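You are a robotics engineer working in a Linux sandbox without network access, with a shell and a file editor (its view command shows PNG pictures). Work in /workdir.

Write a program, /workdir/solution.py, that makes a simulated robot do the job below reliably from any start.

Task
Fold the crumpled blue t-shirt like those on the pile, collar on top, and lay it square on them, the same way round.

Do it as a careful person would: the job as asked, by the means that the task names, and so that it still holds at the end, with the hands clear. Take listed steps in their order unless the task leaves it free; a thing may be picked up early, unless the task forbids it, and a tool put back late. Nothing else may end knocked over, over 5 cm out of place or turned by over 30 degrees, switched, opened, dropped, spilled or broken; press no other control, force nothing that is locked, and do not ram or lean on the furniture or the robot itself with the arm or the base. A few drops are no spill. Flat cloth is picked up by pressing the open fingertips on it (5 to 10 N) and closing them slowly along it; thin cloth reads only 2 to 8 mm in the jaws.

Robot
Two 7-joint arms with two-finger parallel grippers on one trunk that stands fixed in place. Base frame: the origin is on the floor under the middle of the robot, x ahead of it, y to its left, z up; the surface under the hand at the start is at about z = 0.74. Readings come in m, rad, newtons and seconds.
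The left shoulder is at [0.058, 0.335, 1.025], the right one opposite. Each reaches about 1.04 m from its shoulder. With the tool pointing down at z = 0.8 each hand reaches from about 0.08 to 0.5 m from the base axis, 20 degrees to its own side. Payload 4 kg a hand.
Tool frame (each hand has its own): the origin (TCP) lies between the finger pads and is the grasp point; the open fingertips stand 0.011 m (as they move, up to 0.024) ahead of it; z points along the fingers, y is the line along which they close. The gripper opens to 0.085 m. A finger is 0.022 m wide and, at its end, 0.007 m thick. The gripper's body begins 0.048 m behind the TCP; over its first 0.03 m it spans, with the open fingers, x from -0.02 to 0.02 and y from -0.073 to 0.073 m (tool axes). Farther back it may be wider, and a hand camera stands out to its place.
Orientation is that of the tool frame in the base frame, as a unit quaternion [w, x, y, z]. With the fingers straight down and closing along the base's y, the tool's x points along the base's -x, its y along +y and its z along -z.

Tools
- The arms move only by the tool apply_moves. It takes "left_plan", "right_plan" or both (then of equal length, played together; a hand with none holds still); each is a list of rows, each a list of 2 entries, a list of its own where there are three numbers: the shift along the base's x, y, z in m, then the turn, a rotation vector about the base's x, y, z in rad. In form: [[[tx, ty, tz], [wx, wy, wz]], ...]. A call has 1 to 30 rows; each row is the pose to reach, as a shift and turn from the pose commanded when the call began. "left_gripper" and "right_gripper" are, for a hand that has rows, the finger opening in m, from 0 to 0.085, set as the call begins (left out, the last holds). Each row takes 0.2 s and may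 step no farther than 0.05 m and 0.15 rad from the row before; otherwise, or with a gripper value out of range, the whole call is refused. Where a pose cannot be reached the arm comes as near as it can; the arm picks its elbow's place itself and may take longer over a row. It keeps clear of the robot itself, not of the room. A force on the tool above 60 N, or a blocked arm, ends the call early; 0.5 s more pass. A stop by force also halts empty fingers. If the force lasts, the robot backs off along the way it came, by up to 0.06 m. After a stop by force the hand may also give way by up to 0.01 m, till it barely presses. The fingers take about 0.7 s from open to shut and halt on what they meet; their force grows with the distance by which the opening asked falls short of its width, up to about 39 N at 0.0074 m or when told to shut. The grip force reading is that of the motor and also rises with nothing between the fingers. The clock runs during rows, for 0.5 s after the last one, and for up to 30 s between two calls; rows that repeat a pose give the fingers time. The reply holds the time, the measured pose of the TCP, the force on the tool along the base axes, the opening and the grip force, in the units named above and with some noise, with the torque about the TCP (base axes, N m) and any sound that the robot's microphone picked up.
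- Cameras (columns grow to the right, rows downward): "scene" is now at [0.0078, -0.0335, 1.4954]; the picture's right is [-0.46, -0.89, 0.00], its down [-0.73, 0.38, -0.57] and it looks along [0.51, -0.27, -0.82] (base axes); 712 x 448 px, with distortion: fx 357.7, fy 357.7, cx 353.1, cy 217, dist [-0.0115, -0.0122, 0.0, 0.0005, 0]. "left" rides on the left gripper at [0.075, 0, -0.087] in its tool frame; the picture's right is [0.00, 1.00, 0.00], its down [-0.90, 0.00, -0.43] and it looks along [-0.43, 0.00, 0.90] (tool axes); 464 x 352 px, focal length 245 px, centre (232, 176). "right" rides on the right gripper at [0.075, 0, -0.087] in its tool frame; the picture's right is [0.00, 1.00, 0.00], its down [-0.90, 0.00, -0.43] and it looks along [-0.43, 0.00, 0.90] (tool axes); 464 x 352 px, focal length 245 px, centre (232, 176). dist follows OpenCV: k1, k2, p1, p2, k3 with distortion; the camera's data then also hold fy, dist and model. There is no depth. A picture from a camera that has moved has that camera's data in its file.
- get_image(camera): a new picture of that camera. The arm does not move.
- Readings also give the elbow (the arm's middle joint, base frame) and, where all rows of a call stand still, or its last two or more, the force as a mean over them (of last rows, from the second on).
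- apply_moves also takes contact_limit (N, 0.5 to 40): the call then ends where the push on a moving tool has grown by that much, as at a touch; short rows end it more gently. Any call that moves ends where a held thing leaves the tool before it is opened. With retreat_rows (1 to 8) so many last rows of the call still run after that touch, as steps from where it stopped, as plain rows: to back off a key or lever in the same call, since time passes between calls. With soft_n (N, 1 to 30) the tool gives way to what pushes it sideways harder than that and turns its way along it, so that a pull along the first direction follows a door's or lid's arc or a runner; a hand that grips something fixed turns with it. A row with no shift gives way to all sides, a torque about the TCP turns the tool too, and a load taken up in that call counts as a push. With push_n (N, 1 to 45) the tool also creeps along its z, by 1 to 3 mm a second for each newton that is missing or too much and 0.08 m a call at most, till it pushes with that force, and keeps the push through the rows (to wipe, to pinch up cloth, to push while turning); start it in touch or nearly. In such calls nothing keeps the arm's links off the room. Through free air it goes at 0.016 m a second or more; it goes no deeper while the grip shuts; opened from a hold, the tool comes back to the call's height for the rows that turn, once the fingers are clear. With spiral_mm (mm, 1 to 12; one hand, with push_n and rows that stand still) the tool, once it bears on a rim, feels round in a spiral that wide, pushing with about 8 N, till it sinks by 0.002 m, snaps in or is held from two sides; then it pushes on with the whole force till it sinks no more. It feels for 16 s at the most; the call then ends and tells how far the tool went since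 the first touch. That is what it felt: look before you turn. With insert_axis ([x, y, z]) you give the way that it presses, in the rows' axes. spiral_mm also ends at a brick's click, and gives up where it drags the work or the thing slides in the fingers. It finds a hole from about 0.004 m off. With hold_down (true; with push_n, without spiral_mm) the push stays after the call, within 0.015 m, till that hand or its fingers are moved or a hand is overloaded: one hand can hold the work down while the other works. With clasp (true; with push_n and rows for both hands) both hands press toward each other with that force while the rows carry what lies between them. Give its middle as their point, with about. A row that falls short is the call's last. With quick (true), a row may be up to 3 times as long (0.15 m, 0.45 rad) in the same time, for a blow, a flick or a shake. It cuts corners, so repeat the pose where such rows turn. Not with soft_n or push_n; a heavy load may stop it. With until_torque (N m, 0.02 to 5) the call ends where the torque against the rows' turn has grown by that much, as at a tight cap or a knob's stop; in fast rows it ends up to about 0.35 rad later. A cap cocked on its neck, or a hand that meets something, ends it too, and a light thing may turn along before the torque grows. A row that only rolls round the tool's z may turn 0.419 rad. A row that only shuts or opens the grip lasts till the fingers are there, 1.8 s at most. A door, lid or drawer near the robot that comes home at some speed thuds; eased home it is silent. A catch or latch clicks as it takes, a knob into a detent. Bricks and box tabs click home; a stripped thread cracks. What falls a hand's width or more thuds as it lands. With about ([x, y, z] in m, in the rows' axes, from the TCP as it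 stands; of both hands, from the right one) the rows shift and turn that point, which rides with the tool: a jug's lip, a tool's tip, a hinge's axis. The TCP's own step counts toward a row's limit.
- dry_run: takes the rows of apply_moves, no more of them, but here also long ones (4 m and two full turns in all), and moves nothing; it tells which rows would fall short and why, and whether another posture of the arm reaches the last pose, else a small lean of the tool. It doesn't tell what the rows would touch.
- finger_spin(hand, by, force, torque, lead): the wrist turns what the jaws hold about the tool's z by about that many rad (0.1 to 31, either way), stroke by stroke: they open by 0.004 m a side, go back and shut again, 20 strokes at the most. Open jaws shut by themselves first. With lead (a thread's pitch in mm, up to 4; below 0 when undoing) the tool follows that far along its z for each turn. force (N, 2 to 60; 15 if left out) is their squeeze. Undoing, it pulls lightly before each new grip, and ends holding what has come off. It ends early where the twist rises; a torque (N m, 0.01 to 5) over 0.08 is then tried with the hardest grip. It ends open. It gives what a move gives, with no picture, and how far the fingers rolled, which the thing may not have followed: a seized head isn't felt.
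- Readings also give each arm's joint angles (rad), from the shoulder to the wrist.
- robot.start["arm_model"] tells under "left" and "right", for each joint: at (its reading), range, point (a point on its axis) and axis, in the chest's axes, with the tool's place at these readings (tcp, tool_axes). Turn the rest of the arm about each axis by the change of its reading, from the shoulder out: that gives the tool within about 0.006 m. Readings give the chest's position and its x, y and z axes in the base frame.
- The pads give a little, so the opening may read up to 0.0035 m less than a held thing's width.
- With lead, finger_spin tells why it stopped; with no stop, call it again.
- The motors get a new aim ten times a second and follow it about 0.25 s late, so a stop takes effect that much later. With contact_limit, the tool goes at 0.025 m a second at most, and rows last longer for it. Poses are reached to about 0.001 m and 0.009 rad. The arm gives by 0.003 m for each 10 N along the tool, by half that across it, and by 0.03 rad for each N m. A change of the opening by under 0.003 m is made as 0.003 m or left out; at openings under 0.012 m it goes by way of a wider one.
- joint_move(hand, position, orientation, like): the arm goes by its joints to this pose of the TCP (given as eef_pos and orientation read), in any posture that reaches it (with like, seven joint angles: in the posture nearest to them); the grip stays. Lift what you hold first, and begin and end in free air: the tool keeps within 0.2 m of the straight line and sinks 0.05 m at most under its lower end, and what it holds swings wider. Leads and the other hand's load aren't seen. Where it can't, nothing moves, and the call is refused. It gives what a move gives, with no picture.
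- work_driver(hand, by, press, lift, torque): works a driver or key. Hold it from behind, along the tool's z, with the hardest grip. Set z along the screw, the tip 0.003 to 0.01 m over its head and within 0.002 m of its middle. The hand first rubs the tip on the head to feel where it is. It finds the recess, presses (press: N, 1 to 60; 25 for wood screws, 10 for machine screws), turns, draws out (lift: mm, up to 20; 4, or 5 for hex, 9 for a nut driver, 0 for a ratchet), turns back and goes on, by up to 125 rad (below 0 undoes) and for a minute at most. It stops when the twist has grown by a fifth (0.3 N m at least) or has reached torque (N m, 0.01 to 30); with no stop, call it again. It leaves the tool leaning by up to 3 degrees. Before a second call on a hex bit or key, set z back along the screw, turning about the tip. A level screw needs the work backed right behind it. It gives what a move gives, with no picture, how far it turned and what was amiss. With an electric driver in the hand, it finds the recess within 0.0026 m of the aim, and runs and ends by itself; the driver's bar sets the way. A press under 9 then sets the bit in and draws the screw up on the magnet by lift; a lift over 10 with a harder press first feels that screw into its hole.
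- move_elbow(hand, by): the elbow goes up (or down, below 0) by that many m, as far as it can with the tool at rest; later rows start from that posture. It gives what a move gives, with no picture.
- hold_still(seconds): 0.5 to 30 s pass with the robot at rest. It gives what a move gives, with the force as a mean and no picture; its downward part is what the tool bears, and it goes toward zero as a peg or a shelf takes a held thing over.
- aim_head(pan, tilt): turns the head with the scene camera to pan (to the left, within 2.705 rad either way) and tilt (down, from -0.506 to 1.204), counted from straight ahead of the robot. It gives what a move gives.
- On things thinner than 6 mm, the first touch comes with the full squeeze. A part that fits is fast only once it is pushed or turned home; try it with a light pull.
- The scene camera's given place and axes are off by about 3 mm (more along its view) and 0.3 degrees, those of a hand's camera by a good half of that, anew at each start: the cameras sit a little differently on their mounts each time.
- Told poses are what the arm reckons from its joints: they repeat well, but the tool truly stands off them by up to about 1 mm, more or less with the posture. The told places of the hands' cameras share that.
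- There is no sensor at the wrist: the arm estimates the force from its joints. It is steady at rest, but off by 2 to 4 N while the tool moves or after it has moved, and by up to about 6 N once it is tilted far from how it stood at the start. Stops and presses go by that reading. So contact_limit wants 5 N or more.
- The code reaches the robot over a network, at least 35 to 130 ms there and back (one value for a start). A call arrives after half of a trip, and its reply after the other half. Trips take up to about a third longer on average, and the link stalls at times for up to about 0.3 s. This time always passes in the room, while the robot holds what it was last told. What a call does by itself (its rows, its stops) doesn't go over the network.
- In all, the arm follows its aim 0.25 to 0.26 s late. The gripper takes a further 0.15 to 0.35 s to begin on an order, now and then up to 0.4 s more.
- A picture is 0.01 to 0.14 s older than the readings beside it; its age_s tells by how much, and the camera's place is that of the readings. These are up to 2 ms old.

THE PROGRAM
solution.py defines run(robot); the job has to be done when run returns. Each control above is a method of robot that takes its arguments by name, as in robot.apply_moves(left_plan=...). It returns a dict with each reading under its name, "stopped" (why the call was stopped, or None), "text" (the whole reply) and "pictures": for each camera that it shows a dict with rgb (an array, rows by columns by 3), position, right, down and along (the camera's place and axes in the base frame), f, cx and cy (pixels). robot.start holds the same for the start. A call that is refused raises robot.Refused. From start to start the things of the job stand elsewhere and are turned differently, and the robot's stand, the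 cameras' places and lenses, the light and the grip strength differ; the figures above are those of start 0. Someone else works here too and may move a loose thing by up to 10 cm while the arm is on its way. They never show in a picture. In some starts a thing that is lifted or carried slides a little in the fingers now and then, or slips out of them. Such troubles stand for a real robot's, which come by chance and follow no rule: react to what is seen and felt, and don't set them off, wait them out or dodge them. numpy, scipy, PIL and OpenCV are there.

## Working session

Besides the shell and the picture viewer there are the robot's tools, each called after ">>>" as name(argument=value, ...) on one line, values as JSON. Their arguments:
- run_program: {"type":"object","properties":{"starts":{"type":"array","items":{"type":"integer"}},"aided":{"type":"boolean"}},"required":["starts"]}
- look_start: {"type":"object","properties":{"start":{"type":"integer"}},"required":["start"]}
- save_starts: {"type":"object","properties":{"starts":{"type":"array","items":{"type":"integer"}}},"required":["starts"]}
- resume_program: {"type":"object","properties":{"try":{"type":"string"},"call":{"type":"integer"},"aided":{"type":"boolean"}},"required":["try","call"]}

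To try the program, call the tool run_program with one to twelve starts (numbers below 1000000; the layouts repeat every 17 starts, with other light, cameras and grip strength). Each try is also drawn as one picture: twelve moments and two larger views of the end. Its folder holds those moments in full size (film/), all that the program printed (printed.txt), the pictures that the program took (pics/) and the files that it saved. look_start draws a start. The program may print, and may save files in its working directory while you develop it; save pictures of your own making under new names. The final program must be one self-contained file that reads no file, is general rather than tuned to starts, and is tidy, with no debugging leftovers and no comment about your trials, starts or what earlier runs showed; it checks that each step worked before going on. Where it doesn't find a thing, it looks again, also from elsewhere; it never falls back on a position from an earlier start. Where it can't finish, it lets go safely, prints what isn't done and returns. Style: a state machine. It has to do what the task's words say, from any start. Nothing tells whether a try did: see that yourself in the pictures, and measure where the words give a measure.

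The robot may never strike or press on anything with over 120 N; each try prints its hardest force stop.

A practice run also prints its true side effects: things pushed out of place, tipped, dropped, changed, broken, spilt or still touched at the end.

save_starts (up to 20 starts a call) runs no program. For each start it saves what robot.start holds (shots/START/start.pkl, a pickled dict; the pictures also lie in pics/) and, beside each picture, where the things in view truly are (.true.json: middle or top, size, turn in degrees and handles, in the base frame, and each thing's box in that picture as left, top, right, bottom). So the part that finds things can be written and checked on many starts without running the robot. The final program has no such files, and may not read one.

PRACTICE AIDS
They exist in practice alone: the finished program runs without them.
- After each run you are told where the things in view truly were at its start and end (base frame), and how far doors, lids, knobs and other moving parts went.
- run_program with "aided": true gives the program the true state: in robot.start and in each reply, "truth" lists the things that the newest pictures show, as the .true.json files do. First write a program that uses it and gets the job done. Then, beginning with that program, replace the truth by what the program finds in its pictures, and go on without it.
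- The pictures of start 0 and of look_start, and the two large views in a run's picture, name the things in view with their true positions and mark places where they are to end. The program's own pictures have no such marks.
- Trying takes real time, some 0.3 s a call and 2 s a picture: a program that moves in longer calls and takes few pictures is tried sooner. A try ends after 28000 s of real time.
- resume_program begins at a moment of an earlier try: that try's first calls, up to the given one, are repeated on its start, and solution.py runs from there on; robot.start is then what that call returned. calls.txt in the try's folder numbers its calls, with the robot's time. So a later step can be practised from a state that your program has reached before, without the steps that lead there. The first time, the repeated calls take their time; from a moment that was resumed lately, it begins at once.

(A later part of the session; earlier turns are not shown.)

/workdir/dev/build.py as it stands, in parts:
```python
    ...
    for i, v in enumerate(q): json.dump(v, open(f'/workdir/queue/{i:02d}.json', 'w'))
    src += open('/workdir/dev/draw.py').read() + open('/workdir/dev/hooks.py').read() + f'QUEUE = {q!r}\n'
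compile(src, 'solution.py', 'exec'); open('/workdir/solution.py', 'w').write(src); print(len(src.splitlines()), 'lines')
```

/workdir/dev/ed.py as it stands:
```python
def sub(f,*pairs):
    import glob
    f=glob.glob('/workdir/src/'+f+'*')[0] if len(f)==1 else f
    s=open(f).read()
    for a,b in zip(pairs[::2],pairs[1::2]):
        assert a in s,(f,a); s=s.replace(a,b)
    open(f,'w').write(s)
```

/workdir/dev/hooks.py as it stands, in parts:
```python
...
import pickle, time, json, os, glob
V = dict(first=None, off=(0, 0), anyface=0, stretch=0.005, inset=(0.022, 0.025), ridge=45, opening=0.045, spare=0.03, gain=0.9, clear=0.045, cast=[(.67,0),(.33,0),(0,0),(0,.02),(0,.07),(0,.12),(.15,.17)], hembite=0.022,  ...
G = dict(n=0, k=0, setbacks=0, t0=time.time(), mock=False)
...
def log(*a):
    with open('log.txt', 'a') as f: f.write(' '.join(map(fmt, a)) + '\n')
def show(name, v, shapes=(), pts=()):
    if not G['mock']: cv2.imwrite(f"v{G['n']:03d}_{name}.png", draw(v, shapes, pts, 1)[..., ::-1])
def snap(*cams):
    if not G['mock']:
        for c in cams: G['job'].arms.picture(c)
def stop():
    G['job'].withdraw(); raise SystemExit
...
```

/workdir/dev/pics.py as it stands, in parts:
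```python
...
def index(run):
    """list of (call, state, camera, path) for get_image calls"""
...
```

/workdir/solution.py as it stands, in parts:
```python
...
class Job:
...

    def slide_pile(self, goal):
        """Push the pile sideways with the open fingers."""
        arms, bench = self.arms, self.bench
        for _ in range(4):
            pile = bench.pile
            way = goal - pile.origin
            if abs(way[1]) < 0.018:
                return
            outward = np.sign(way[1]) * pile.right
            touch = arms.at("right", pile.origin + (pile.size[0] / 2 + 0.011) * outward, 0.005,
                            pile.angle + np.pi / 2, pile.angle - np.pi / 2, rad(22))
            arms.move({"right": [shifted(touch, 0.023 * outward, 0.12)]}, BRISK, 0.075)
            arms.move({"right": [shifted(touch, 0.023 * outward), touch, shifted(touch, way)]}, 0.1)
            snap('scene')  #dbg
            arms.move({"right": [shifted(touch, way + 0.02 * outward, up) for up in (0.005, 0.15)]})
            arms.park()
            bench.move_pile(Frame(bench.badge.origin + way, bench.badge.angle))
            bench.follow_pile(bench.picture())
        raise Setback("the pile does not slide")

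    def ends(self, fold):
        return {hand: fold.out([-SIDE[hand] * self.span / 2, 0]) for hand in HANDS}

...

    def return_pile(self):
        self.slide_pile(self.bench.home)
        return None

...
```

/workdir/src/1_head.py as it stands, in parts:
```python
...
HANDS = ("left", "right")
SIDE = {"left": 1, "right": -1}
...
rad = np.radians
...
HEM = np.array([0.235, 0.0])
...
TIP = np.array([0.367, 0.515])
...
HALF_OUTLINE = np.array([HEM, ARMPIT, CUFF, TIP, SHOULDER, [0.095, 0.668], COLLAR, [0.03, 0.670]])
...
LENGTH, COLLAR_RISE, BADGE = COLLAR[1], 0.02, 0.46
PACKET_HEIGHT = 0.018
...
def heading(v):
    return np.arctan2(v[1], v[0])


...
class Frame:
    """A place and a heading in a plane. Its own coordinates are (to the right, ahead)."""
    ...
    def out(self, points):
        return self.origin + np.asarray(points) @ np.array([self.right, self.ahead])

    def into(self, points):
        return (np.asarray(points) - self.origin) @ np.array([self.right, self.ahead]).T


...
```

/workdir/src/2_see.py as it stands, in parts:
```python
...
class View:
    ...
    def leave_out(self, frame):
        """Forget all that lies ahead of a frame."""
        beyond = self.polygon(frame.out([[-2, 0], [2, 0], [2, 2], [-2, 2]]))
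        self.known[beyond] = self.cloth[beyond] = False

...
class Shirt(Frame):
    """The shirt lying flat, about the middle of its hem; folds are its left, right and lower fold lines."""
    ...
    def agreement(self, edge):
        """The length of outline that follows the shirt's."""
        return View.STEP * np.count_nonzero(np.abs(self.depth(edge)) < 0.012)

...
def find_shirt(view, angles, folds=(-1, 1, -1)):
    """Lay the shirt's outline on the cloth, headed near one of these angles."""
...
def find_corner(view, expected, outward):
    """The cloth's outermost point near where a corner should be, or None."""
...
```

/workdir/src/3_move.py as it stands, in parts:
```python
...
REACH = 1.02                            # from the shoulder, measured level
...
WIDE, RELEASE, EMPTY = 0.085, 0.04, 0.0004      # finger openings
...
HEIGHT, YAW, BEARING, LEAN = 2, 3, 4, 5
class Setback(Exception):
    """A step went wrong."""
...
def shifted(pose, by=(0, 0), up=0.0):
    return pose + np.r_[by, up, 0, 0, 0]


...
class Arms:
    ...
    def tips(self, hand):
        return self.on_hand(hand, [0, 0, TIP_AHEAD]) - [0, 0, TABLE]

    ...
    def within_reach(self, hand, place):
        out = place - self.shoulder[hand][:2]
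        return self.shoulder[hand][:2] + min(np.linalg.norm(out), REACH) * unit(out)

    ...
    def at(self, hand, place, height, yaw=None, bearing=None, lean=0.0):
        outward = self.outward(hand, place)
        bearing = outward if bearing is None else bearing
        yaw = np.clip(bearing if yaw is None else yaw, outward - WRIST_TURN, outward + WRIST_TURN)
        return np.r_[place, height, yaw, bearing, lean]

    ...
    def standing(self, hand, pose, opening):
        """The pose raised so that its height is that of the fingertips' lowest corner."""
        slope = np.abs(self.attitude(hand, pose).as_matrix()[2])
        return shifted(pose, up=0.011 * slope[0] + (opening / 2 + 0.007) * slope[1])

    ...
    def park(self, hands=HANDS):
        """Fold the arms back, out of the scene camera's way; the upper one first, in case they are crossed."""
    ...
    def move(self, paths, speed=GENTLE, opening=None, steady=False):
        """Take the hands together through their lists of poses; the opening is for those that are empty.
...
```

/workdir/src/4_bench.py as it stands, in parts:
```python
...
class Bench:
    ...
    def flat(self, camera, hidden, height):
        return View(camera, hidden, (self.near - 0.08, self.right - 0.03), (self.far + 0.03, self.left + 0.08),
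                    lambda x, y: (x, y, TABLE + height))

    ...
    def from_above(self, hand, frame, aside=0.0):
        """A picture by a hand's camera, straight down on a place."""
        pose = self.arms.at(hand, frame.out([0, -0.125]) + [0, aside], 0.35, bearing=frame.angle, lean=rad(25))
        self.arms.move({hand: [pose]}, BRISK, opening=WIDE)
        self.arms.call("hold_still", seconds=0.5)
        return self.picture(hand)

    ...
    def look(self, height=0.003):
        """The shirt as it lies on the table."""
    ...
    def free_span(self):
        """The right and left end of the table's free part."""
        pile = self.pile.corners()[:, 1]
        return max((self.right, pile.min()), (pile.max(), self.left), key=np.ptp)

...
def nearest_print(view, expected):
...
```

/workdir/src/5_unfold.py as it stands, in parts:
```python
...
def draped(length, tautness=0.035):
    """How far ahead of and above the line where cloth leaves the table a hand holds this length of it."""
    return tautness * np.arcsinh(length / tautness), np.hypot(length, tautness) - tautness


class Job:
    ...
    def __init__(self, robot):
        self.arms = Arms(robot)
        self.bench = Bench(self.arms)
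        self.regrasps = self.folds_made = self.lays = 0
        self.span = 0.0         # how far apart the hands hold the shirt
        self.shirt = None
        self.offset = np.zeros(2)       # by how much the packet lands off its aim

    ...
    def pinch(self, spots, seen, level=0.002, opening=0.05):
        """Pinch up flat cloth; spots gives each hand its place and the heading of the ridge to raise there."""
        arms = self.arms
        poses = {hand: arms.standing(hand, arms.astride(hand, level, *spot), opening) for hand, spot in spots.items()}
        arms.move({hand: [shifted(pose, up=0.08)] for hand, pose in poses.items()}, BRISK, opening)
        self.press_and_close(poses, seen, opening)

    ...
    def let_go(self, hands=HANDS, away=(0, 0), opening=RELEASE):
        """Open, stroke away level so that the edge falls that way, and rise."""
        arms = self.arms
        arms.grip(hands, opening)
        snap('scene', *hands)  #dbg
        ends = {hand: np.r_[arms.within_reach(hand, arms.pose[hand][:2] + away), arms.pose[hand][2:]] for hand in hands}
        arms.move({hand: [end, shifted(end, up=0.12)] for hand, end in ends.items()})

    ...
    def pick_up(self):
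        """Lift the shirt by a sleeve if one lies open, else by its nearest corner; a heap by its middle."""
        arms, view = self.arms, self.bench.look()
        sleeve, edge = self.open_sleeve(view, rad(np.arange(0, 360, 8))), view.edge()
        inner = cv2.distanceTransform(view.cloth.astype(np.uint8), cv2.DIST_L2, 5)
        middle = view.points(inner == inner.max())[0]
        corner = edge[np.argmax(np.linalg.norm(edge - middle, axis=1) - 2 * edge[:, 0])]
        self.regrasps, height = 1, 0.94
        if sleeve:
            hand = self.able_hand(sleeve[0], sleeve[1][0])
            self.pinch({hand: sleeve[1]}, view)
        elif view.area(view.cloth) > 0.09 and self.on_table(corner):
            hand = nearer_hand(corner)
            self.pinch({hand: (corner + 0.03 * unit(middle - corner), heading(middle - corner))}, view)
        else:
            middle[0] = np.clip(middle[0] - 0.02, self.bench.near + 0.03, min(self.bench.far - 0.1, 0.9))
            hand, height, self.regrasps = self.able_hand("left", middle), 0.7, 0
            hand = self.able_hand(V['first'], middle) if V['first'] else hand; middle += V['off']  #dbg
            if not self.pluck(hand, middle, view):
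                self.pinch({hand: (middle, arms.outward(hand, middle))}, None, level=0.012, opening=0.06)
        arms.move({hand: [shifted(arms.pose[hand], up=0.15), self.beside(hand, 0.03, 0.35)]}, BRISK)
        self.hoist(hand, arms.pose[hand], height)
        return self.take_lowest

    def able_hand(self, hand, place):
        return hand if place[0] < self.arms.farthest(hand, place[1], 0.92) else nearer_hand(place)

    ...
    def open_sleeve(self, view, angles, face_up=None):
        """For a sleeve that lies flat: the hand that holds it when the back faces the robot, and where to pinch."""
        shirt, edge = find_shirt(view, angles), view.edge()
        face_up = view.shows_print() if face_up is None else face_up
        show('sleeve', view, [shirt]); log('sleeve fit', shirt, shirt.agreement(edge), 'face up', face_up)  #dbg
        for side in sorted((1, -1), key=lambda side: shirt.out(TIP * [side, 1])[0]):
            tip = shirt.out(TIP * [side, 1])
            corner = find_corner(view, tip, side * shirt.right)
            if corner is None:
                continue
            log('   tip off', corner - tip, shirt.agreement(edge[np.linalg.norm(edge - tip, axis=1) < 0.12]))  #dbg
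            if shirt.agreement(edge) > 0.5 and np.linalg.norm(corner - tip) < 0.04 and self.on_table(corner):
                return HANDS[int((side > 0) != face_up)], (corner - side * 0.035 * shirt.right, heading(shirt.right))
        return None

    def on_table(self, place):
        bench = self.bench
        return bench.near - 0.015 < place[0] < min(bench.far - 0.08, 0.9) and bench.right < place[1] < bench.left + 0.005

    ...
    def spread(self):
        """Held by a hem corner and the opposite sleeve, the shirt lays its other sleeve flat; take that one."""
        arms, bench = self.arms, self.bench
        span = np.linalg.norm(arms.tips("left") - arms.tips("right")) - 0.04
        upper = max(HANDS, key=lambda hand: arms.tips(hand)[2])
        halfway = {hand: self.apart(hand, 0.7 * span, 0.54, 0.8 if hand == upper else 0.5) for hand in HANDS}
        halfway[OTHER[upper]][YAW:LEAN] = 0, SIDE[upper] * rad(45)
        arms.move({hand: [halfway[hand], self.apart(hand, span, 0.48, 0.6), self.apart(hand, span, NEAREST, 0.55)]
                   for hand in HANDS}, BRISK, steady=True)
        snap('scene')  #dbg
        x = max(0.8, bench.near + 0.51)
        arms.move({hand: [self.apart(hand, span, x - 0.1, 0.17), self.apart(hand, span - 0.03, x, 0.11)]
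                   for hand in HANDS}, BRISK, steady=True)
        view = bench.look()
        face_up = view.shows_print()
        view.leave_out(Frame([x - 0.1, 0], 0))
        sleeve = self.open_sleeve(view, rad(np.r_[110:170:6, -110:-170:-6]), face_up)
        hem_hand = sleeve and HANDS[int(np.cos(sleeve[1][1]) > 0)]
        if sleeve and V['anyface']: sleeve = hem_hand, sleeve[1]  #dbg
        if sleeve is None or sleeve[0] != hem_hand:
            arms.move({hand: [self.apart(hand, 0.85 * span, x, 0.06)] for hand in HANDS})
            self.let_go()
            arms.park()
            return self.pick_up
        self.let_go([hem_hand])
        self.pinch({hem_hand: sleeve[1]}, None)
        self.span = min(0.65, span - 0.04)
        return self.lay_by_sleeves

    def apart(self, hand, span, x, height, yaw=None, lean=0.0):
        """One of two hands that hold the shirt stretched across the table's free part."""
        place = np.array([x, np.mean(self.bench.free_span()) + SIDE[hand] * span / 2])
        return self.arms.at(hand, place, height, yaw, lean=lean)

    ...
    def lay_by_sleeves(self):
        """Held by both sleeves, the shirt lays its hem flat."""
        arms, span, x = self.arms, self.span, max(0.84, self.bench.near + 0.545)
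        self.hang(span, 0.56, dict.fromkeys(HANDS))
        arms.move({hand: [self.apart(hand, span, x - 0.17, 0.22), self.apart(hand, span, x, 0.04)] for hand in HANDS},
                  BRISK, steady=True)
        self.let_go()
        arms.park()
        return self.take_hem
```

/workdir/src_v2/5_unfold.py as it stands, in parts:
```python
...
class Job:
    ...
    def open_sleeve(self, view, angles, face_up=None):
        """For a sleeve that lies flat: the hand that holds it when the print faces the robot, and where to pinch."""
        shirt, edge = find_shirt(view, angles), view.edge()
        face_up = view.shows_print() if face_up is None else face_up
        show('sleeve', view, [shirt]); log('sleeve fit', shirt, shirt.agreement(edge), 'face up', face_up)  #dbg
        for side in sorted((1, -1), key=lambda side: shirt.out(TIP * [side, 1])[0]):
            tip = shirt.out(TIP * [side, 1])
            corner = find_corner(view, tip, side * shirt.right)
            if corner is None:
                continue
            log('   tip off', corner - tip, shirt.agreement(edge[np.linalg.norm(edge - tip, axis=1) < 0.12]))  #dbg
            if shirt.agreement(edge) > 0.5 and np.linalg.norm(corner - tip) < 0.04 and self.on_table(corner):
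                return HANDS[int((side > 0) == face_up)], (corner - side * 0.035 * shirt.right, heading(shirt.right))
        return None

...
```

View /tmp/s.png

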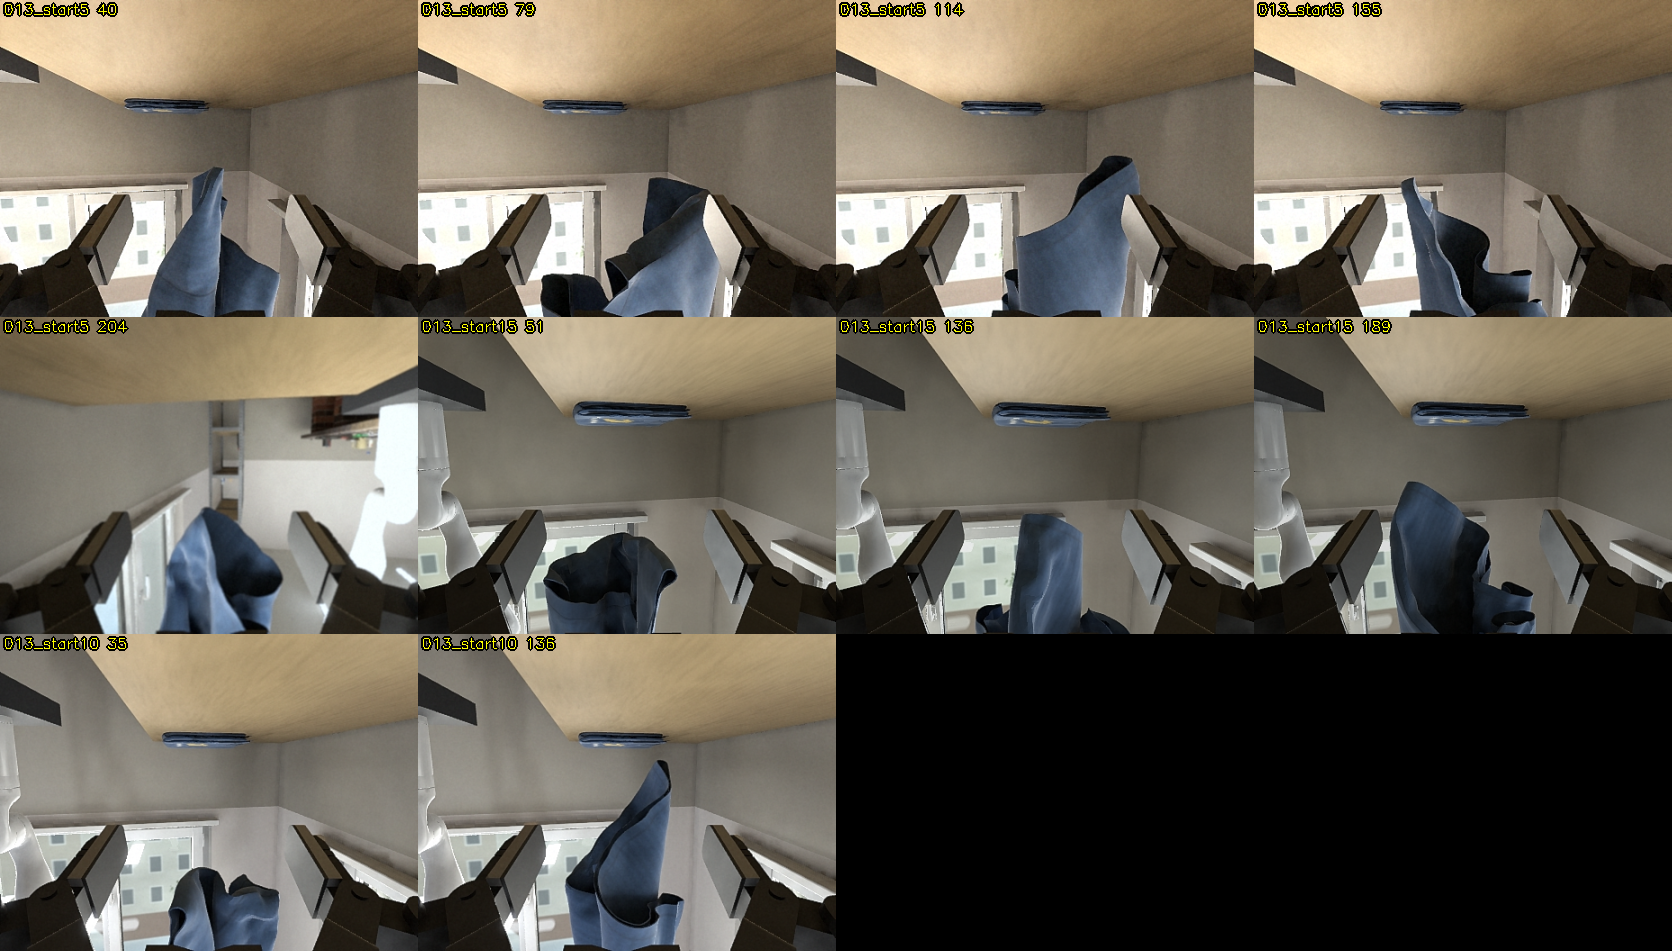

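```bash
cd /workdir && cp -r src src_v3 && cat dev/ed.py dev/mock.py dev/mock17.sh && cat > src/6_fold.py <<'E'
    # ------------------------------------------------------------ states: folding

    def take_waist(self):
        """Pinch both sides where the shirt is to fold in half."""
        view = self.bench.look()
        view.leave_out(Frame([view.edge()[:, 0].min() + 0.44, 0], 0))
        shirt, edge, spots = find_shirt(view, rad(np.arange(-32, 33, 8))), view.edge(), {}
        corners = {hand: find_corner(view, shirt.out(HEM * [-SIDE[hand], 1]), -SIDE[hand] * shirt.right - shirt.ahead)
                   for hand in HANDS}
        show('hem', view, [shirt], [c for c in corners.values() if c is not None]); log('HEM', shirt, shirt.agreement(view.edge()), *corners.values())  #dbg
        if any(corner is None or not self.on_table(corner) for corner in corners.values()):
            raise Setback("the hem does not lie on the table")
        if abs(np.linalg.norm(corners["left"] - corners["right"]) - 2 * HEM[0]) > 0.06:
            raise Setback("the hem does not lie open")
        for hand, corner in corners.items():
            side = edge[np.abs(np.linalg.norm(edge - corner, axis=1) - V['waist']) < 0.006]
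            side = side[np.abs((side - corner) @ shirt.right) < 0.06]
            if not len(side):
                raise Setback("a side does not lie open")
            spots[hand] = side.mean(0) + SIDE[hand] * V['inset'] * shirt.right
        self.pinch({hand: (spot, shirt.angle - SIDE[hand] * rad(V['ridge'])) for hand, spot in spots.items()}, view, opening=0.045)
        return self.fold_in_half

    def held_line(self):
        """The frame midway between the hands that has the right hand to its right, and their distance."""
        left, right = (self.arms.tips(hand)[:2] for hand in HANDS)
        return Frame((left + right) / 2, heading(left - right) - np.pi / 2), np.linalg.norm(left - right)

    def fold_in_half(self):
        """Lift the shirt by its waist and lay it across the table, hem half beneath and collar toward the pile."""
        arms, bench = self.arms, self.bench
        (first, span), poses = self.held_line(), dict(arms.pose)
        span, half = max(span + 0.005, 2 * (HEM[0] - V['inset']) - 0.02), LENGTH - V['waist']
        beside_pile = bench.pile.corners()[:, 1].max() + self.pile_shift() + half + 0.02
        self.fold = fold = Frame([min(0.585, bench.near + 0.32), max(0.155, beside_pile)], -np.pi / 2)

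        def both(way):
            paths = {hand: [] for hand in HANDS}
            for place, angle, height in way:
                for hand in HANDS:
                    spot, yaw = Frame(place, angle).out([-SIDE[hand] * span / 2, 0]), poses[hand][YAW] + angle - first.angle
                    lean = rad(np.interp(height, [0.2, 0.4], [45, 0])) * (hand == "right" and angle == fold.angle)
                    bearing = min(arms.outward(hand, spot), yaw + np.pi / 2) if lean else None
                    paths[hand].append(arms.standing(hand, arms.at(hand, spot, height, yaw, bearing, lean), RELEASE))
            return paths

        top = half + bench.pile_height + 0.02
        lifted = {hand: [shifted(pose, up=0.04)] for hand, pose in poses.items()}
        turn = both([(first.origin - [0.03, 0], first.angle, 0.3)]
                    + [(first.origin + share * (fold.out([0, half + 0.03]) - first.origin),
                        first.angle + share * (fold.angle - first.angle), top) for share in np.linspace(0.1, 1, 5)])
        arms.move({hand: lifted[hand] + turn[hand] for hand in HANDS}, 0.3, steady=True)
        snap('scene')  #dbg
        way = [(half + 0.02, half - 0.045)] + [(0.012 + rest - draped(rest, 0.06)[0], 0.004 + draped(rest, 0.06)[1])
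                                               for rest in np.linspace(half - 0.1, 0, 5)]
        arms.move(both([(fold.out([0, ahead]), fold.angle, height) for ahead, height in way]))
        self.let_go(HANDS, -0.03 * fold.ahead)
        arms.park()
        return self.fetch_pile

    def take_crease(self):
        """Pinch all layers at both ends of the line where the far side is to fold."""
        view = self.bench.look(0.006)
        badge = nearest_print(view, Frame(self.fold.out([0, BADGE - V['waist']]), self.fold.angle))
        show('half', view, [])  #dbg
        if badge is None:
            raise Setback("the halved shirt does not lie face up")
        u, v = badge.into(view.edge()).T
        along_fold = (np.abs(u) < 0.17) & (np.abs(v + BADGE - V['waist']) < 0.05)
        if along_fold.sum() < 50:
            raise Setback("the shirt is not folded at its waist")
        slope, offset = np.polyfit(u[along_fold], v[along_fold], 1)
        self.fold = fold = Frame(badge.out([0, offset]), badge.angle + np.arctan(slope))
        crease = -(self.bench.pile.size[0] + V['allowance']) / 2
        shoulder = np.interp(-crease, *HALF_OUTLINE[5:3:-1].T) - BADGE - offset
        spots = {"left": fold.out([crease, V['bite'][0]]), "right": fold.out([crease, shoulder - V['bite'][1]])}
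        show('half', view, [Shirt(badge.out([0, -BADGE]), badge.angle)], list(spots.values())); log('HALF', badge, fold, 'waist', BADGE + offset)  #dbg
        self.pinch({hand: (spot, fold.angle + rad(1)) for hand, spot in spots.items()}, view, 0.004, V['opening'])
        return self.stack

E
cat > src/7_stack.py <<'E'
    # ------------------------------------------------------------ states: stacking

    def pile_shift(self):
        """How far the pile has to come to the left for the left hand to reach across it."""
        pile = self.bench.pile
        x, y = pile.out(pile.size / [2, -2] + [V['overshoot'], 0.025]) - self.arms.shoulder["left"][:2]
        shift = -y - np.sqrt(REACH ** 2 - x ** 2)
        return shift + 0.02 if shift > 0 else 0.0

    def fetch_pile(self):
        self.slide_pile(self.bench.pile.origin + [0, self.pile_shift()])
        return self.take_crease

E
python - <<'E'
s=open('/workdir/src_v3/7_stack.py').read()
a=s[s.index('    def slide_pile'):s.index('    def ends(')]
b=s[s.index('    def return_pile'):]
new='''    def over_pile(self, way, span, yaws):
        """Both hands' paths with the held crease along the pile, by how far right of its middle and how high over it."""
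        arms, pile, paths = self.arms, self.bench.pile, {hand: [] for hand in HANDS}
        near = V['bite'][0] + V['ahead'] - pile.size[1] / 2
        for aside, height in way:
            low = np.interp(height, [0.1, 0.3], [1, 0])
            for hand, ahead in zip(HANDS, (near, near + span)):
                place = arms.within_reach(hand, pile.out([aside, ahead]))
                outward = arms.outward(hand, place)
                if hand == "left":
                    bearing, lean = outward + low * (pile.angle - rad(85) - outward), rad(70 - low * (70 - V['roll']))
                else:
                    bearing, lean = outward + low * (pile.angle - rad(50) - outward), rad(30 + low * (V['roll'] - 30))
                paths[hand].append(arms.at(hand, place, self.bench.pile_height + height, yaws[hand], bearing, lean))
        return paths

    def stack(self):
        """Hang the shirt from its crease, lay its lower side on the pile and the rest back over it.

        The upper side, which hangs from the same crease, ends up beneath too.
        """
        arms, pile = self.arms, self.bench.pile
        (first, span), poses = self.held_line(), dict(arms.pose)
        span, turn = span + V['stretch'], pile.angle - self.fold.angle
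        yaws = {hand: pose[YAW] + turn for hand, pose in poses.items()}
        ready = self.over_pile(V['trials'][0][:1], span, yaws)
        last = (ready["left"][0] + ready["right"][0]) / 2
        paths = {hand: [shifted(pose, up=0.04)] for hand, pose in poses.items()}
        for share, height in (0, 0.3), (0, 0.47), *((share, last[HEIGHT]) for share in (0.2, 0.4, 0.6, 0.8)):
            line = Frame((1 - share) * (first.origin - [0.12, 0]) + share * last[:2], first.angle + share * turn)
            for hand, (end,) in ready.items():
                paths[hand].append(arms.at(hand, line.out([-SIDE[hand] * span / 2, 0]), height,
                                           poses[hand][YAW] + share * turn, share * end[BEARING], share * end[LEAN]))
        arms.move({hand: paths[hand][:3] for hand in HANDS}, 0.3)
        snap('scene')  #dbg
        arms.move({hand: paths[hand][3:] + ready[hand] for hand in HANDS}, steady=True)
        for i, way in enumerate(V['trials']):
            if i: arms.move(self.over_pile([(-0.03, 0.2), (0.02, 0.36), way[0]], span, yaws), 0.3, steady=True)  #dbg
            snap('scene')  #dbg
            k = int(np.argmax([w[0] for w in way]))
            arms.move(self.over_pile(way[1:k + 1], span, yaws), 0.14)
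            snap('scene')  #dbg
            arms.move(self.over_pile(way[k + 1:], span, yaws), 0.14)
            snap('scene', *HANDS); log('TRIAL', i, pile)  #dbg
        self.let_go(HANDS, -V['stroke'] * pile.right, V['release'])
        arms.park()
        self.lays += 1
        return self.check_stack

    def check_stack(self):
        arms, bench, pile = self.arms, self.bench, self.bench.pile
        view = bench.flat(*bench.from_above("right", pile), bench.pile_height + PACKET_HEIGHT)
        arms.park()
        show('stacked', view, [pile]); snap('scene')  #dbg
        badge = nearest_print(view, bench.badge)
        if badge is None:
            stop()  #dbg
            raise Setback("the shirt does not lie face up on the pile")
        log('SQUARE', pile.into(badge.origin), pile.into(bench.badge.origin), np.degrees(badge.angle - pile.angle))  #dbg
        bench.badge, bench.pile_height = badge, bench.pile_height + PACKET_HEIGHT
        return self.return_pile

'''
open('/workdir/src/7_stack.py','a').write(a+new+b)
E
```

```text
def sub(f,*pairs):
    import glob
    f=glob.glob('/workdir/src/'+f+'*')[0] if len(f)==1 else f
    s=open(f).read()
    for a,b in zip(pairs[::2],pairs[1::2]):
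        assert a in s,(f,a); s=s.replace(a,b)
    open(f,'w').write(s)
"""Kinematic mock with an ideal drawn cloth: checks code paths, reach, walls and arm-arm clearance."""
import sys, os; sys.path.insert(0,'/workdir/dev'); D='/tmp/mock'+os.environ.get('M',''); os.makedirs(D,exist_ok=True); os.chdir(D)
from util import start as load_start
from kin import Arm
exec(compile(open('/workdir/solution.py').read(),'/workdir/solution.py','exec'))
TABLES=[(.344,.546),(.194,.594),(.2,.711),(.398,.495),(.359,.354),(.254,.15),(.251,.651),(.392,.252),(.302,.207),(.239,.198),(.398,.294),(.302,.309),(.242,.561),(.392,.3),(.338,.351),(.401,.6),(.191,.396)]
class Mock:
    class Refused(Exception): pass
    def __init__(s,i):
        s.start=load_start(i); s.x0,s.yl=TABLES[i]; s.pile=Box(PILES[i],rad([8,-8,0][i%3]),(0.28,0.345))
        s.A={h:Arm(s.start,h) for h in HANDS}; s.q={h:s.A[h].q0 for h in HANDS}; s.w={h:0.085 for h in HANDS}; s.t=0; s.head=(0,0.93); s.worst={}; s.hist=[]; s.film=[]; s.done=set(); s.pulls=0
    def note(s,kind,v,info):
        k=(G['state'],kind)
        if v>s.worst.get(k,(0,))[0]: s.worst[k]=(round(float(v),3),G['n']+1,info)
    def rep(s):
        r=dict(s.start); r['time_s']=round(s.t,1); r['stopped']=None
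        for h in HANDS:
            p,R,P,_=s.A[h].fk(s.q[h]); r[h+'_eef_pos']=p.round(4).tolist(); r[h+'_orientation']=Rotation.from_matrix(R).as_quat(scalar_first=True); r[h+'_joint angles']=s.q[h]; r[h+'_width']=s.w[h]; r[h+'_elbow']=P[3]
        return r
    def balls(s,h):
        p,R,P,_=s.A[h].fk(s.q[h]); T=lambda *v:p+R@v; g=s.w[h]/2
        L=[(P[1],P[3],.047),(P[3],P[5],.045),(P[5],T(0,0,-.09),.042),(T(.075,-.03,-.105),T(.075,.03,-.105),.022)]+[(T(0,k*(g+.012),-.06),T(0,k*g,.01),.018) for k in(1,-1)]
        return np.vstack([np.c_[np.linspace(a,b,12),np.full(12,r)] for a,b,r in L])
    def check(s):
        if G['state'] in V.get('film',()): s.film.append((G['n']+1,[s.balls(h) for h in HANDS]))
        a,b=B=[s.balls(h) for h in HANDS]; d=np.linalg.norm(a[:,None,:3]-b[None,:,:3],axis=2)-a[:,None,3]-b[None,:,3]
        s.note('ARMS<3cm',0.03-d.min(),[int(k)//12 for k in np.unravel_index(d.argmin(),d.shape)])
        for h,x in zip(HANDS,B):
            s.note('WALL<5cm',(s.yl-1.22+0.05+x[:,3]-x[:,1]).max(),x[(x[:,1]-x[:,3]).argmin()].round(2)); s.note('BACK',(x[:,0]+x[:,3]-s.x0-0.69).max(),h)
            m=x[12:48]; s.note('LOW',(0.79+m[:,3]-m[:,2]).max(),h); s.note('HEAD',(0.13+x[:,3]-np.linalg.norm(x[:,:3]-[0,0,1.48],axis=1)).max(),h)
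    def joint_move(s,hand,like,**k):
        for q in np.linspace(s.q[hand],like,8): s.q[hand]=q; s.check()
        s.t+=3.6; return s.rep()
    def move_elbow(s,hand,by):
        A=s.A[hand]; q=s.q[hand]; p,R,P,ax=A.fk(q); s.hist.append(G['state'][:6]+hand[0])
        for _ in range(80):
            _,_,P,ax=A.fk(q); n=np.linalg.svd(np.r_[np.cross(ax,p-P).T,ax.T])[2][-1]
            c=max((A.ik(q+k*0.05*n,p,R)[0] for k in(1,-1)),key=lambda c:A.fk(c)[2][3,2])
            if A.fk(c)[2][3,2]<=P[3,2]: break
            q=c
        s.q[hand]=q; s.t+=1.5; return s.rep()
    def aim_head(s,pan,tilt): s.head=(pan,tilt); return s.rep()
    def hold_still(s,seconds): s.t+=seconds; return s.rep()
    def apply_moves(s,**k):
        H=[h for h in HANDS if h+'_plan' in k]; base={h:s.A[h].fk(s.q[h])[:2] for h in H}; n=len(k[H[0]+'_plan']); assert n<=30; m=3 if k.get('quick') else 1
        for h in H:
            if h+'_gripper' in k: s.t+=2.5*(n==1); s.w[h]=max(k[h+'_gripper'],0.004)
            P=np.array([[[0]*3]*2]+k[h+'_plan']); R=Rotation.from_rotvec(P[:,1])
            if not(np.linalg.norm(np.diff(P[:,0],axis=0),axis=1).max()<0.05*m and (R[1:]*R[:-1].inv()).magnitude().max()<0.15*m): raise s.Refused('step')
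        for i in range(n):
            for h in H:
                t,w=k[h+'_plan'][i]; p=base[h][0]+t; q,e=s.A[h].ik(s.q[h],p,Rotation.from_rotvec(w).as_matrix()@base[h][1])
                s.note('ERR',e-0.003,(h,p.round(2),q.round(2))); s.note('FAST',abs(q-s.q[h]).max()-0.9,(h,p.round(2),q.round(2))); s.q[h]=q
                if V.get('trace')==(G['state'],h): P=s.A[h].fk(q)[2]; print(G['n']+1,p.round(2),q.round(2),'elbow',P[3].round(2),'wrist',P[5].round(2),round(np.degrees(swivel(P))))
            if G['state'] in('fetch_pile','return_pile'):
                p=s.A['right'].fk(s.q['right'])[0]; u=s.pile.into(p[:2])[0]
                if p[2]<0.775 and abs(u)<0.15: s.pile.origin[1]+=np.sign(u)*(0.15-abs(u))
            s.check(); [s.note('WOUND',abs(s.q[h][::2]).max()-2.9,(h,s.q[h].round(2))) for h in H]
        s.t+=n*0.2+0.6; return s.rep()
    def get_image(s,camera):
        c=dict(s.start['pictures'][camera]); job=G['job']; st=G['state']
        if camera=='scene':
            R=Rotation.from_euler('ZY',s.head).as_matrix(); c.update(position=np.array([0.02,-0.03,1.495]),along=R[:,0],right=-R[:,1],down=-R[:,2])
        else:
            p,R,_,_=s.A[camera].fk(s.q[camera]); c.update(position=p+R@[.075,0,-.087],right=R[:,1],down=R@unit([-.9,0,-.43]),along=R@unit([-.43,0,.9]))
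        im=np.full(c['rgb'].shape,(110,105,100),np.uint8); blue=(60,80,115)
        def poly(P,z,col): cv2.fillPoly(im,[np.round(8*project(c,np.c_[P,np.zeros(len(P))+TABLE+z])).astype(np.int32)],col,shift=3)
        def badge(f,z): poly(f.origin+0.05*direction(np.arange(0,6.28,.3)).T,z,(220,190,60)); poly(Box(f.out([0,-.08]),f.angle,(.18,.02)).corners(),z,(220,220,220))
        def shirt(sh,z=0.003):
            P=np.vstack([np.linspace(a,b,30) for a,b in zip(OUTLINE,np.roll(OUTLINE,-1,0))]); poly(sh.out(np.clip(P,sh.folds[[0,2]],[sh.folds[1],1])),z,blue)
        poly(Box([s.x0+.35,s.yl-.6],0,(1.2,.7)).corners(),0,(170,140,90)); poly(s.pile.corners(),0.03,blue); badge(Frame(s.pile.out([0,-.031]),s.pile.angle),0.039+0.018*(st in('check_stack','return_pile')))
        T={h:job.arms.tips(h) for h in job.arms.holding}
        if st in('survey','pick_up'): poly([s.x0+.17,s.yl-.58]+0.11*direction(np.arange(0,6.28,.3)).T,0.01,blue)
        elif st=='take_lowest':
            t=max(T.values(),key=lambda t:t[2]); L=([0.33+0.1*(len(str(s.x0))%3)]+[0.62]*V.get('extra',0)+[0.75]*9)[job.regrasps]; m=np.zeros(im.shape[:2],np.uint8)
            for z in np.arange(t[2]-L+0.02,t[2],0.01): draw_ball(m,c,np.r_[t[:2]+[0.02,-0.02],z+TABLE],0.02)
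            im[m>0]=blue
        elif st=='spread':
            way=1 if s.yl>0.37 else -1; a=way*rad(139.5); sh=Shirt(T[HANDS[way>0]][:2]+[0.04,0]-Frame([0,0],a).out(HEM*[-way,1]),a); shirt(sh); badge(Frame(sh.out([0,.46]),a),0.003)
        elif st=='take_hem': shirt(Shirt([max(0.84,s.x0+0.545)-0.5,np.mean(job.bench.free_span())],0))
        elif st=='lay_by_hem': shirt(Shirt([s.x0+0.01,np.mean(job.bench.free_span())],0))
        elif st=='fold_sleeves':
            if T: s.done|=set(T)
            shirt(job.shirt.folded(-0.14 if 'left' in s.done else -0.33,0.14 if 'right' in s.done else 0.33))
        elif st not in('check_stack','return_pile','stack'): shirt(job.shirt)
        if V.get('pics'): cv2.imwrite(f"m{G['n']+1:03d}.png",np.where(job.arms.silhouette(c)[...,None],im//2+120,im)[...,::-1])
        c['rgb']=im; r=s.rep(); r['pictures']={camera:c}; return r
G['mock']=True; V.update(eval(sys.argv[1]))
for i in map(int,sys.argv[2:]):
    if os.path.exists('log.txt'): os.remove('log.txt')
    G.update(n=0,setbacks=0); m=Mock(i); run(m); print('START',i,'time',round(m.t),'last',G['state'],*m.hist)
    for k,v in m.worst.items():
        if v[0]>0.006: print('    ',*k,*v)
    if m.film:
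        from util import sheet
        ims=[]
        for n,B in [m.film[k] for k in np.linspace(0,len(m.film)-1,24).astype(int)]:
            im=np.full((250,300,3),255,np.uint8); px=lambda p:(int(120-p[1]*190),int(220-p[0]*190))
            cv2.polylines(im,[np.array([px(c) for c in m.pile.corners()])],True,(0,160,0))
            for k,b in sorted([(k,b) for k in(0,1) for b in B[k]],key=lambda x:x[1][2]):
                g=int(np.clip((b[2]-.74)*280,0,235)); cv2.circle(im,px(b),int(b[3]*190),[(255,g,g),(g,g,255)][k],-1)
            cv2.putText(im,f'{n} z{B[0][-1,2]-.74:.2f}',(3,12),0,.45,0); ims.append(im)
        cv2.imwrite('/tmp/s.png',sheet(ims,6))
cd /workdir; python dev/build.py dev >/dev/null; (python dev/mock.py "$1" $(seq 0 8) > /tmp/a.txt 2>&1 & M=2 python dev/mock.py "$1" $(seq 9 16) > /tmp/b.txt 2>&1; wait); cat /tmp/a.txt /tmp/b.txt | cut -c1-200
```

```bash
cd /workdir && python - <<'E'
import sys; sys.path.insert(0,'dev')
from ed import sub
s=open('src/5_unfold.py').read()
old=s[s.index('        for side in sorted((1, -1), key=lambda side: shirt.out(TIP'):s.index('    def on_table')]
new='''        side = min((1, -1), key=lambda side: shirt.out(TIP * [side, 1])[0])
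        tip = shirt.out(TIP * [side, 1])
        corner = find_corner(view, tip, side * shirt.right)
        if corner is None or shirt.agreement(edge) < 0.5 or np.linalg.norm(corner - tip) > 0.04 or not self.on_table(corner):
            return None
        return HANDS[int((side > 0) == face_up)], (corner - side * 0.035 * shirt.right, heading(shirt.right))

'''
sub('5',old,new,'when the back faces the robot','when the print faces the robot','self.able_hand("left", middle)','self.able_hand("right", middle)',
'        self.shirt = None\n','        self.fold = None        # the middle of the waist fold, headed to the collar\n',
'max(0.84, self.bench.near + 0.545)','max(0.82, self.bench.near + 0.515)',
'''        self.let_go()
        arms.park()
        return self.take_hem
''','''        overhang = self.bench.near + 0.015 - self.bench.look().edge()[:, 0].min()
        if overhang > 0:
            arms.move({hand: [self.apart(hand, span, x + min(overhang + 0.02, 0.06), 0.03)] for hand in HANDS})
        self.let_go()
        arms.park()
        return self.take_waist

''')
h=open('dev/hooks.py').read()
i=h.index('V = dict('); j=h.index('\n',i)
h=h[:i]+'''def way(rev=(0.175,0.24), e=0.05, zig=1, mid=0.0):
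    D=0.36; a=[(e-0.147,D+0.165),(e-0.137,D+0.117),(e-0.06,D+0.097),(e,D),(e+0.015,D-0.02),(e+0.075,D-0.035)] if zig else [(e-0.147,D+0.165),(e-0.06,D+0.085),(e+0.035,D-0.01)]
    return a+[rev,(0.10,rev[1]-0.02+mid),(-0.02,0.125+mid),(-0.085,0.06+mid/2),(-0.128,0.024)]
V = dict(first=None, off=(0, 0), anyface=0, waist=0.332, inset=0.022, ridge=60, allowance=0.008, bite=(0.022,0.03), opening=0.05, overshoot=0.035, ahead=0.0, roll=45, stretch=0.003, trials=[way()], stroke=0.04, release=0.035)'''+h[j:]
open('dev/hooks.py','w').write(h)
m=open('dev/mock.py').read()
i=m.index("        elif st=='take_hem'"); j=m.index("        if V.get('pics')")
m=m[:i]+'''        elif st in('take_waist','lay_by_sleeves'): shirt(Shirt([max(0.82,s.x0+0.515)-0.46,np.mean(job.bench.free_span())],0))
        elif st in('fetch_pile','take_crease'): sh=Shirt(job.fold.out([0,-0.332]),job.fold.angle,(-0.3,0.3,0.332)); shirt(sh,0.006); badge(Frame(sh.out([0,.46]),sh.angle),0.006)
'''+m[j:]
m=m.replace("shirt(sh); badge(Frame(sh.out([0,.46]),a),0.003)","shirt(sh)").replace("rad([8,-8,0][i%3])","rad([11,4,-10,-3,6,2,0,-1,-7,0,3,0,-2,0,0,-2,-10][i])")
open('dev/mock.py','w').write(m)
E
bash dev/mock17.sh "dict(setbacks=0)"
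```

```text
START 0 time 205 last return_pile stackr
     stack ARMS<3cm 0.058 79 [1, 1]
START 1 time 182 last return_pile take_lr
START 2 time 184 last return_pile take_lr
     survey HEAD 0.034 14 right
     fold_in_half HEAD 0.024 63 right
     stack ARMS<3cm 0.081 81 [2, 1]
START 3 time 216 last return_pile stackl stackl returnr
     stack WOUND 0.154 85 ('left', array([ 1.64,  0.78,  1.84,  1.51,  1.99, -1.44, -3.05]))
     stack ARMS<3cm 0.092 85 [2, 1]
     stack HEAD 0.017 85 left
START 4 time 207 last return_pile fold_il
     stack ARMS<3cm 0.012 80 [1, 1]
START 5 time 215 last return_pile surveyr fold_il
     fetch_pile WALL<5cm 0.007 69 [ 0.46 -1.01  0.76  0.02]
     stack ARMS<3cm 0.024 82 [1, 1]
START 6 time 183 last return_pile take_lr
START 7 time 212 last return_pile stackl stackl
     stack ARMS<3cm 0.008 84 [2, 1]
START 8 time 213 last return_pile fold_il stackl stackl
     stack ERR 0.034 87 ('left', array([ 0.35, -0.16,  1.12]), array([ 1.68,  1.2 ,  2.34,  1.56,  1.48, -2.04, -3.05]))
     stack WOUND 0.154 87 ('left', array([ 1.68,  1.2 ,  2.34,  1.56,  1.48, -2.04, -3.05]))
     stack FAST 0.144 87 ('left', array([ 0.38, -0.19,  1.06]), array([ 1.76,  0.98,  1.84,  1.64,  1.61, -1.54, -3.05]))
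START 9 time 210 last return_pile fold_il
     stack ARMS<3cm 0.017 80 [1, 1]
START 10 time 213 last return_pile stackl stackl
     stack ARMS<3cm 0.031 85 [3, 3]
START 11 time 211 last return_pile fold_il stackl
START 12 time 184 last return_pile stackl
START 13 time 212 last return_pile stackl stackl
     stack ARMS<3cm 0.043 85 [3, 3]
START 14 time 209 last return_pile fold_il stackl
START 15 time 190 last return_pile take_lr stackl stackl
     stack WALL<5cm 0.01 74 [ 0.73 -0.56  1.03  0.02]
     stack ARMS<3cm 0.03 81 [3, 3]
START 16 time 205 last return_pile stackl
     lay_by_sleeves BACK 0.011 44 left
```

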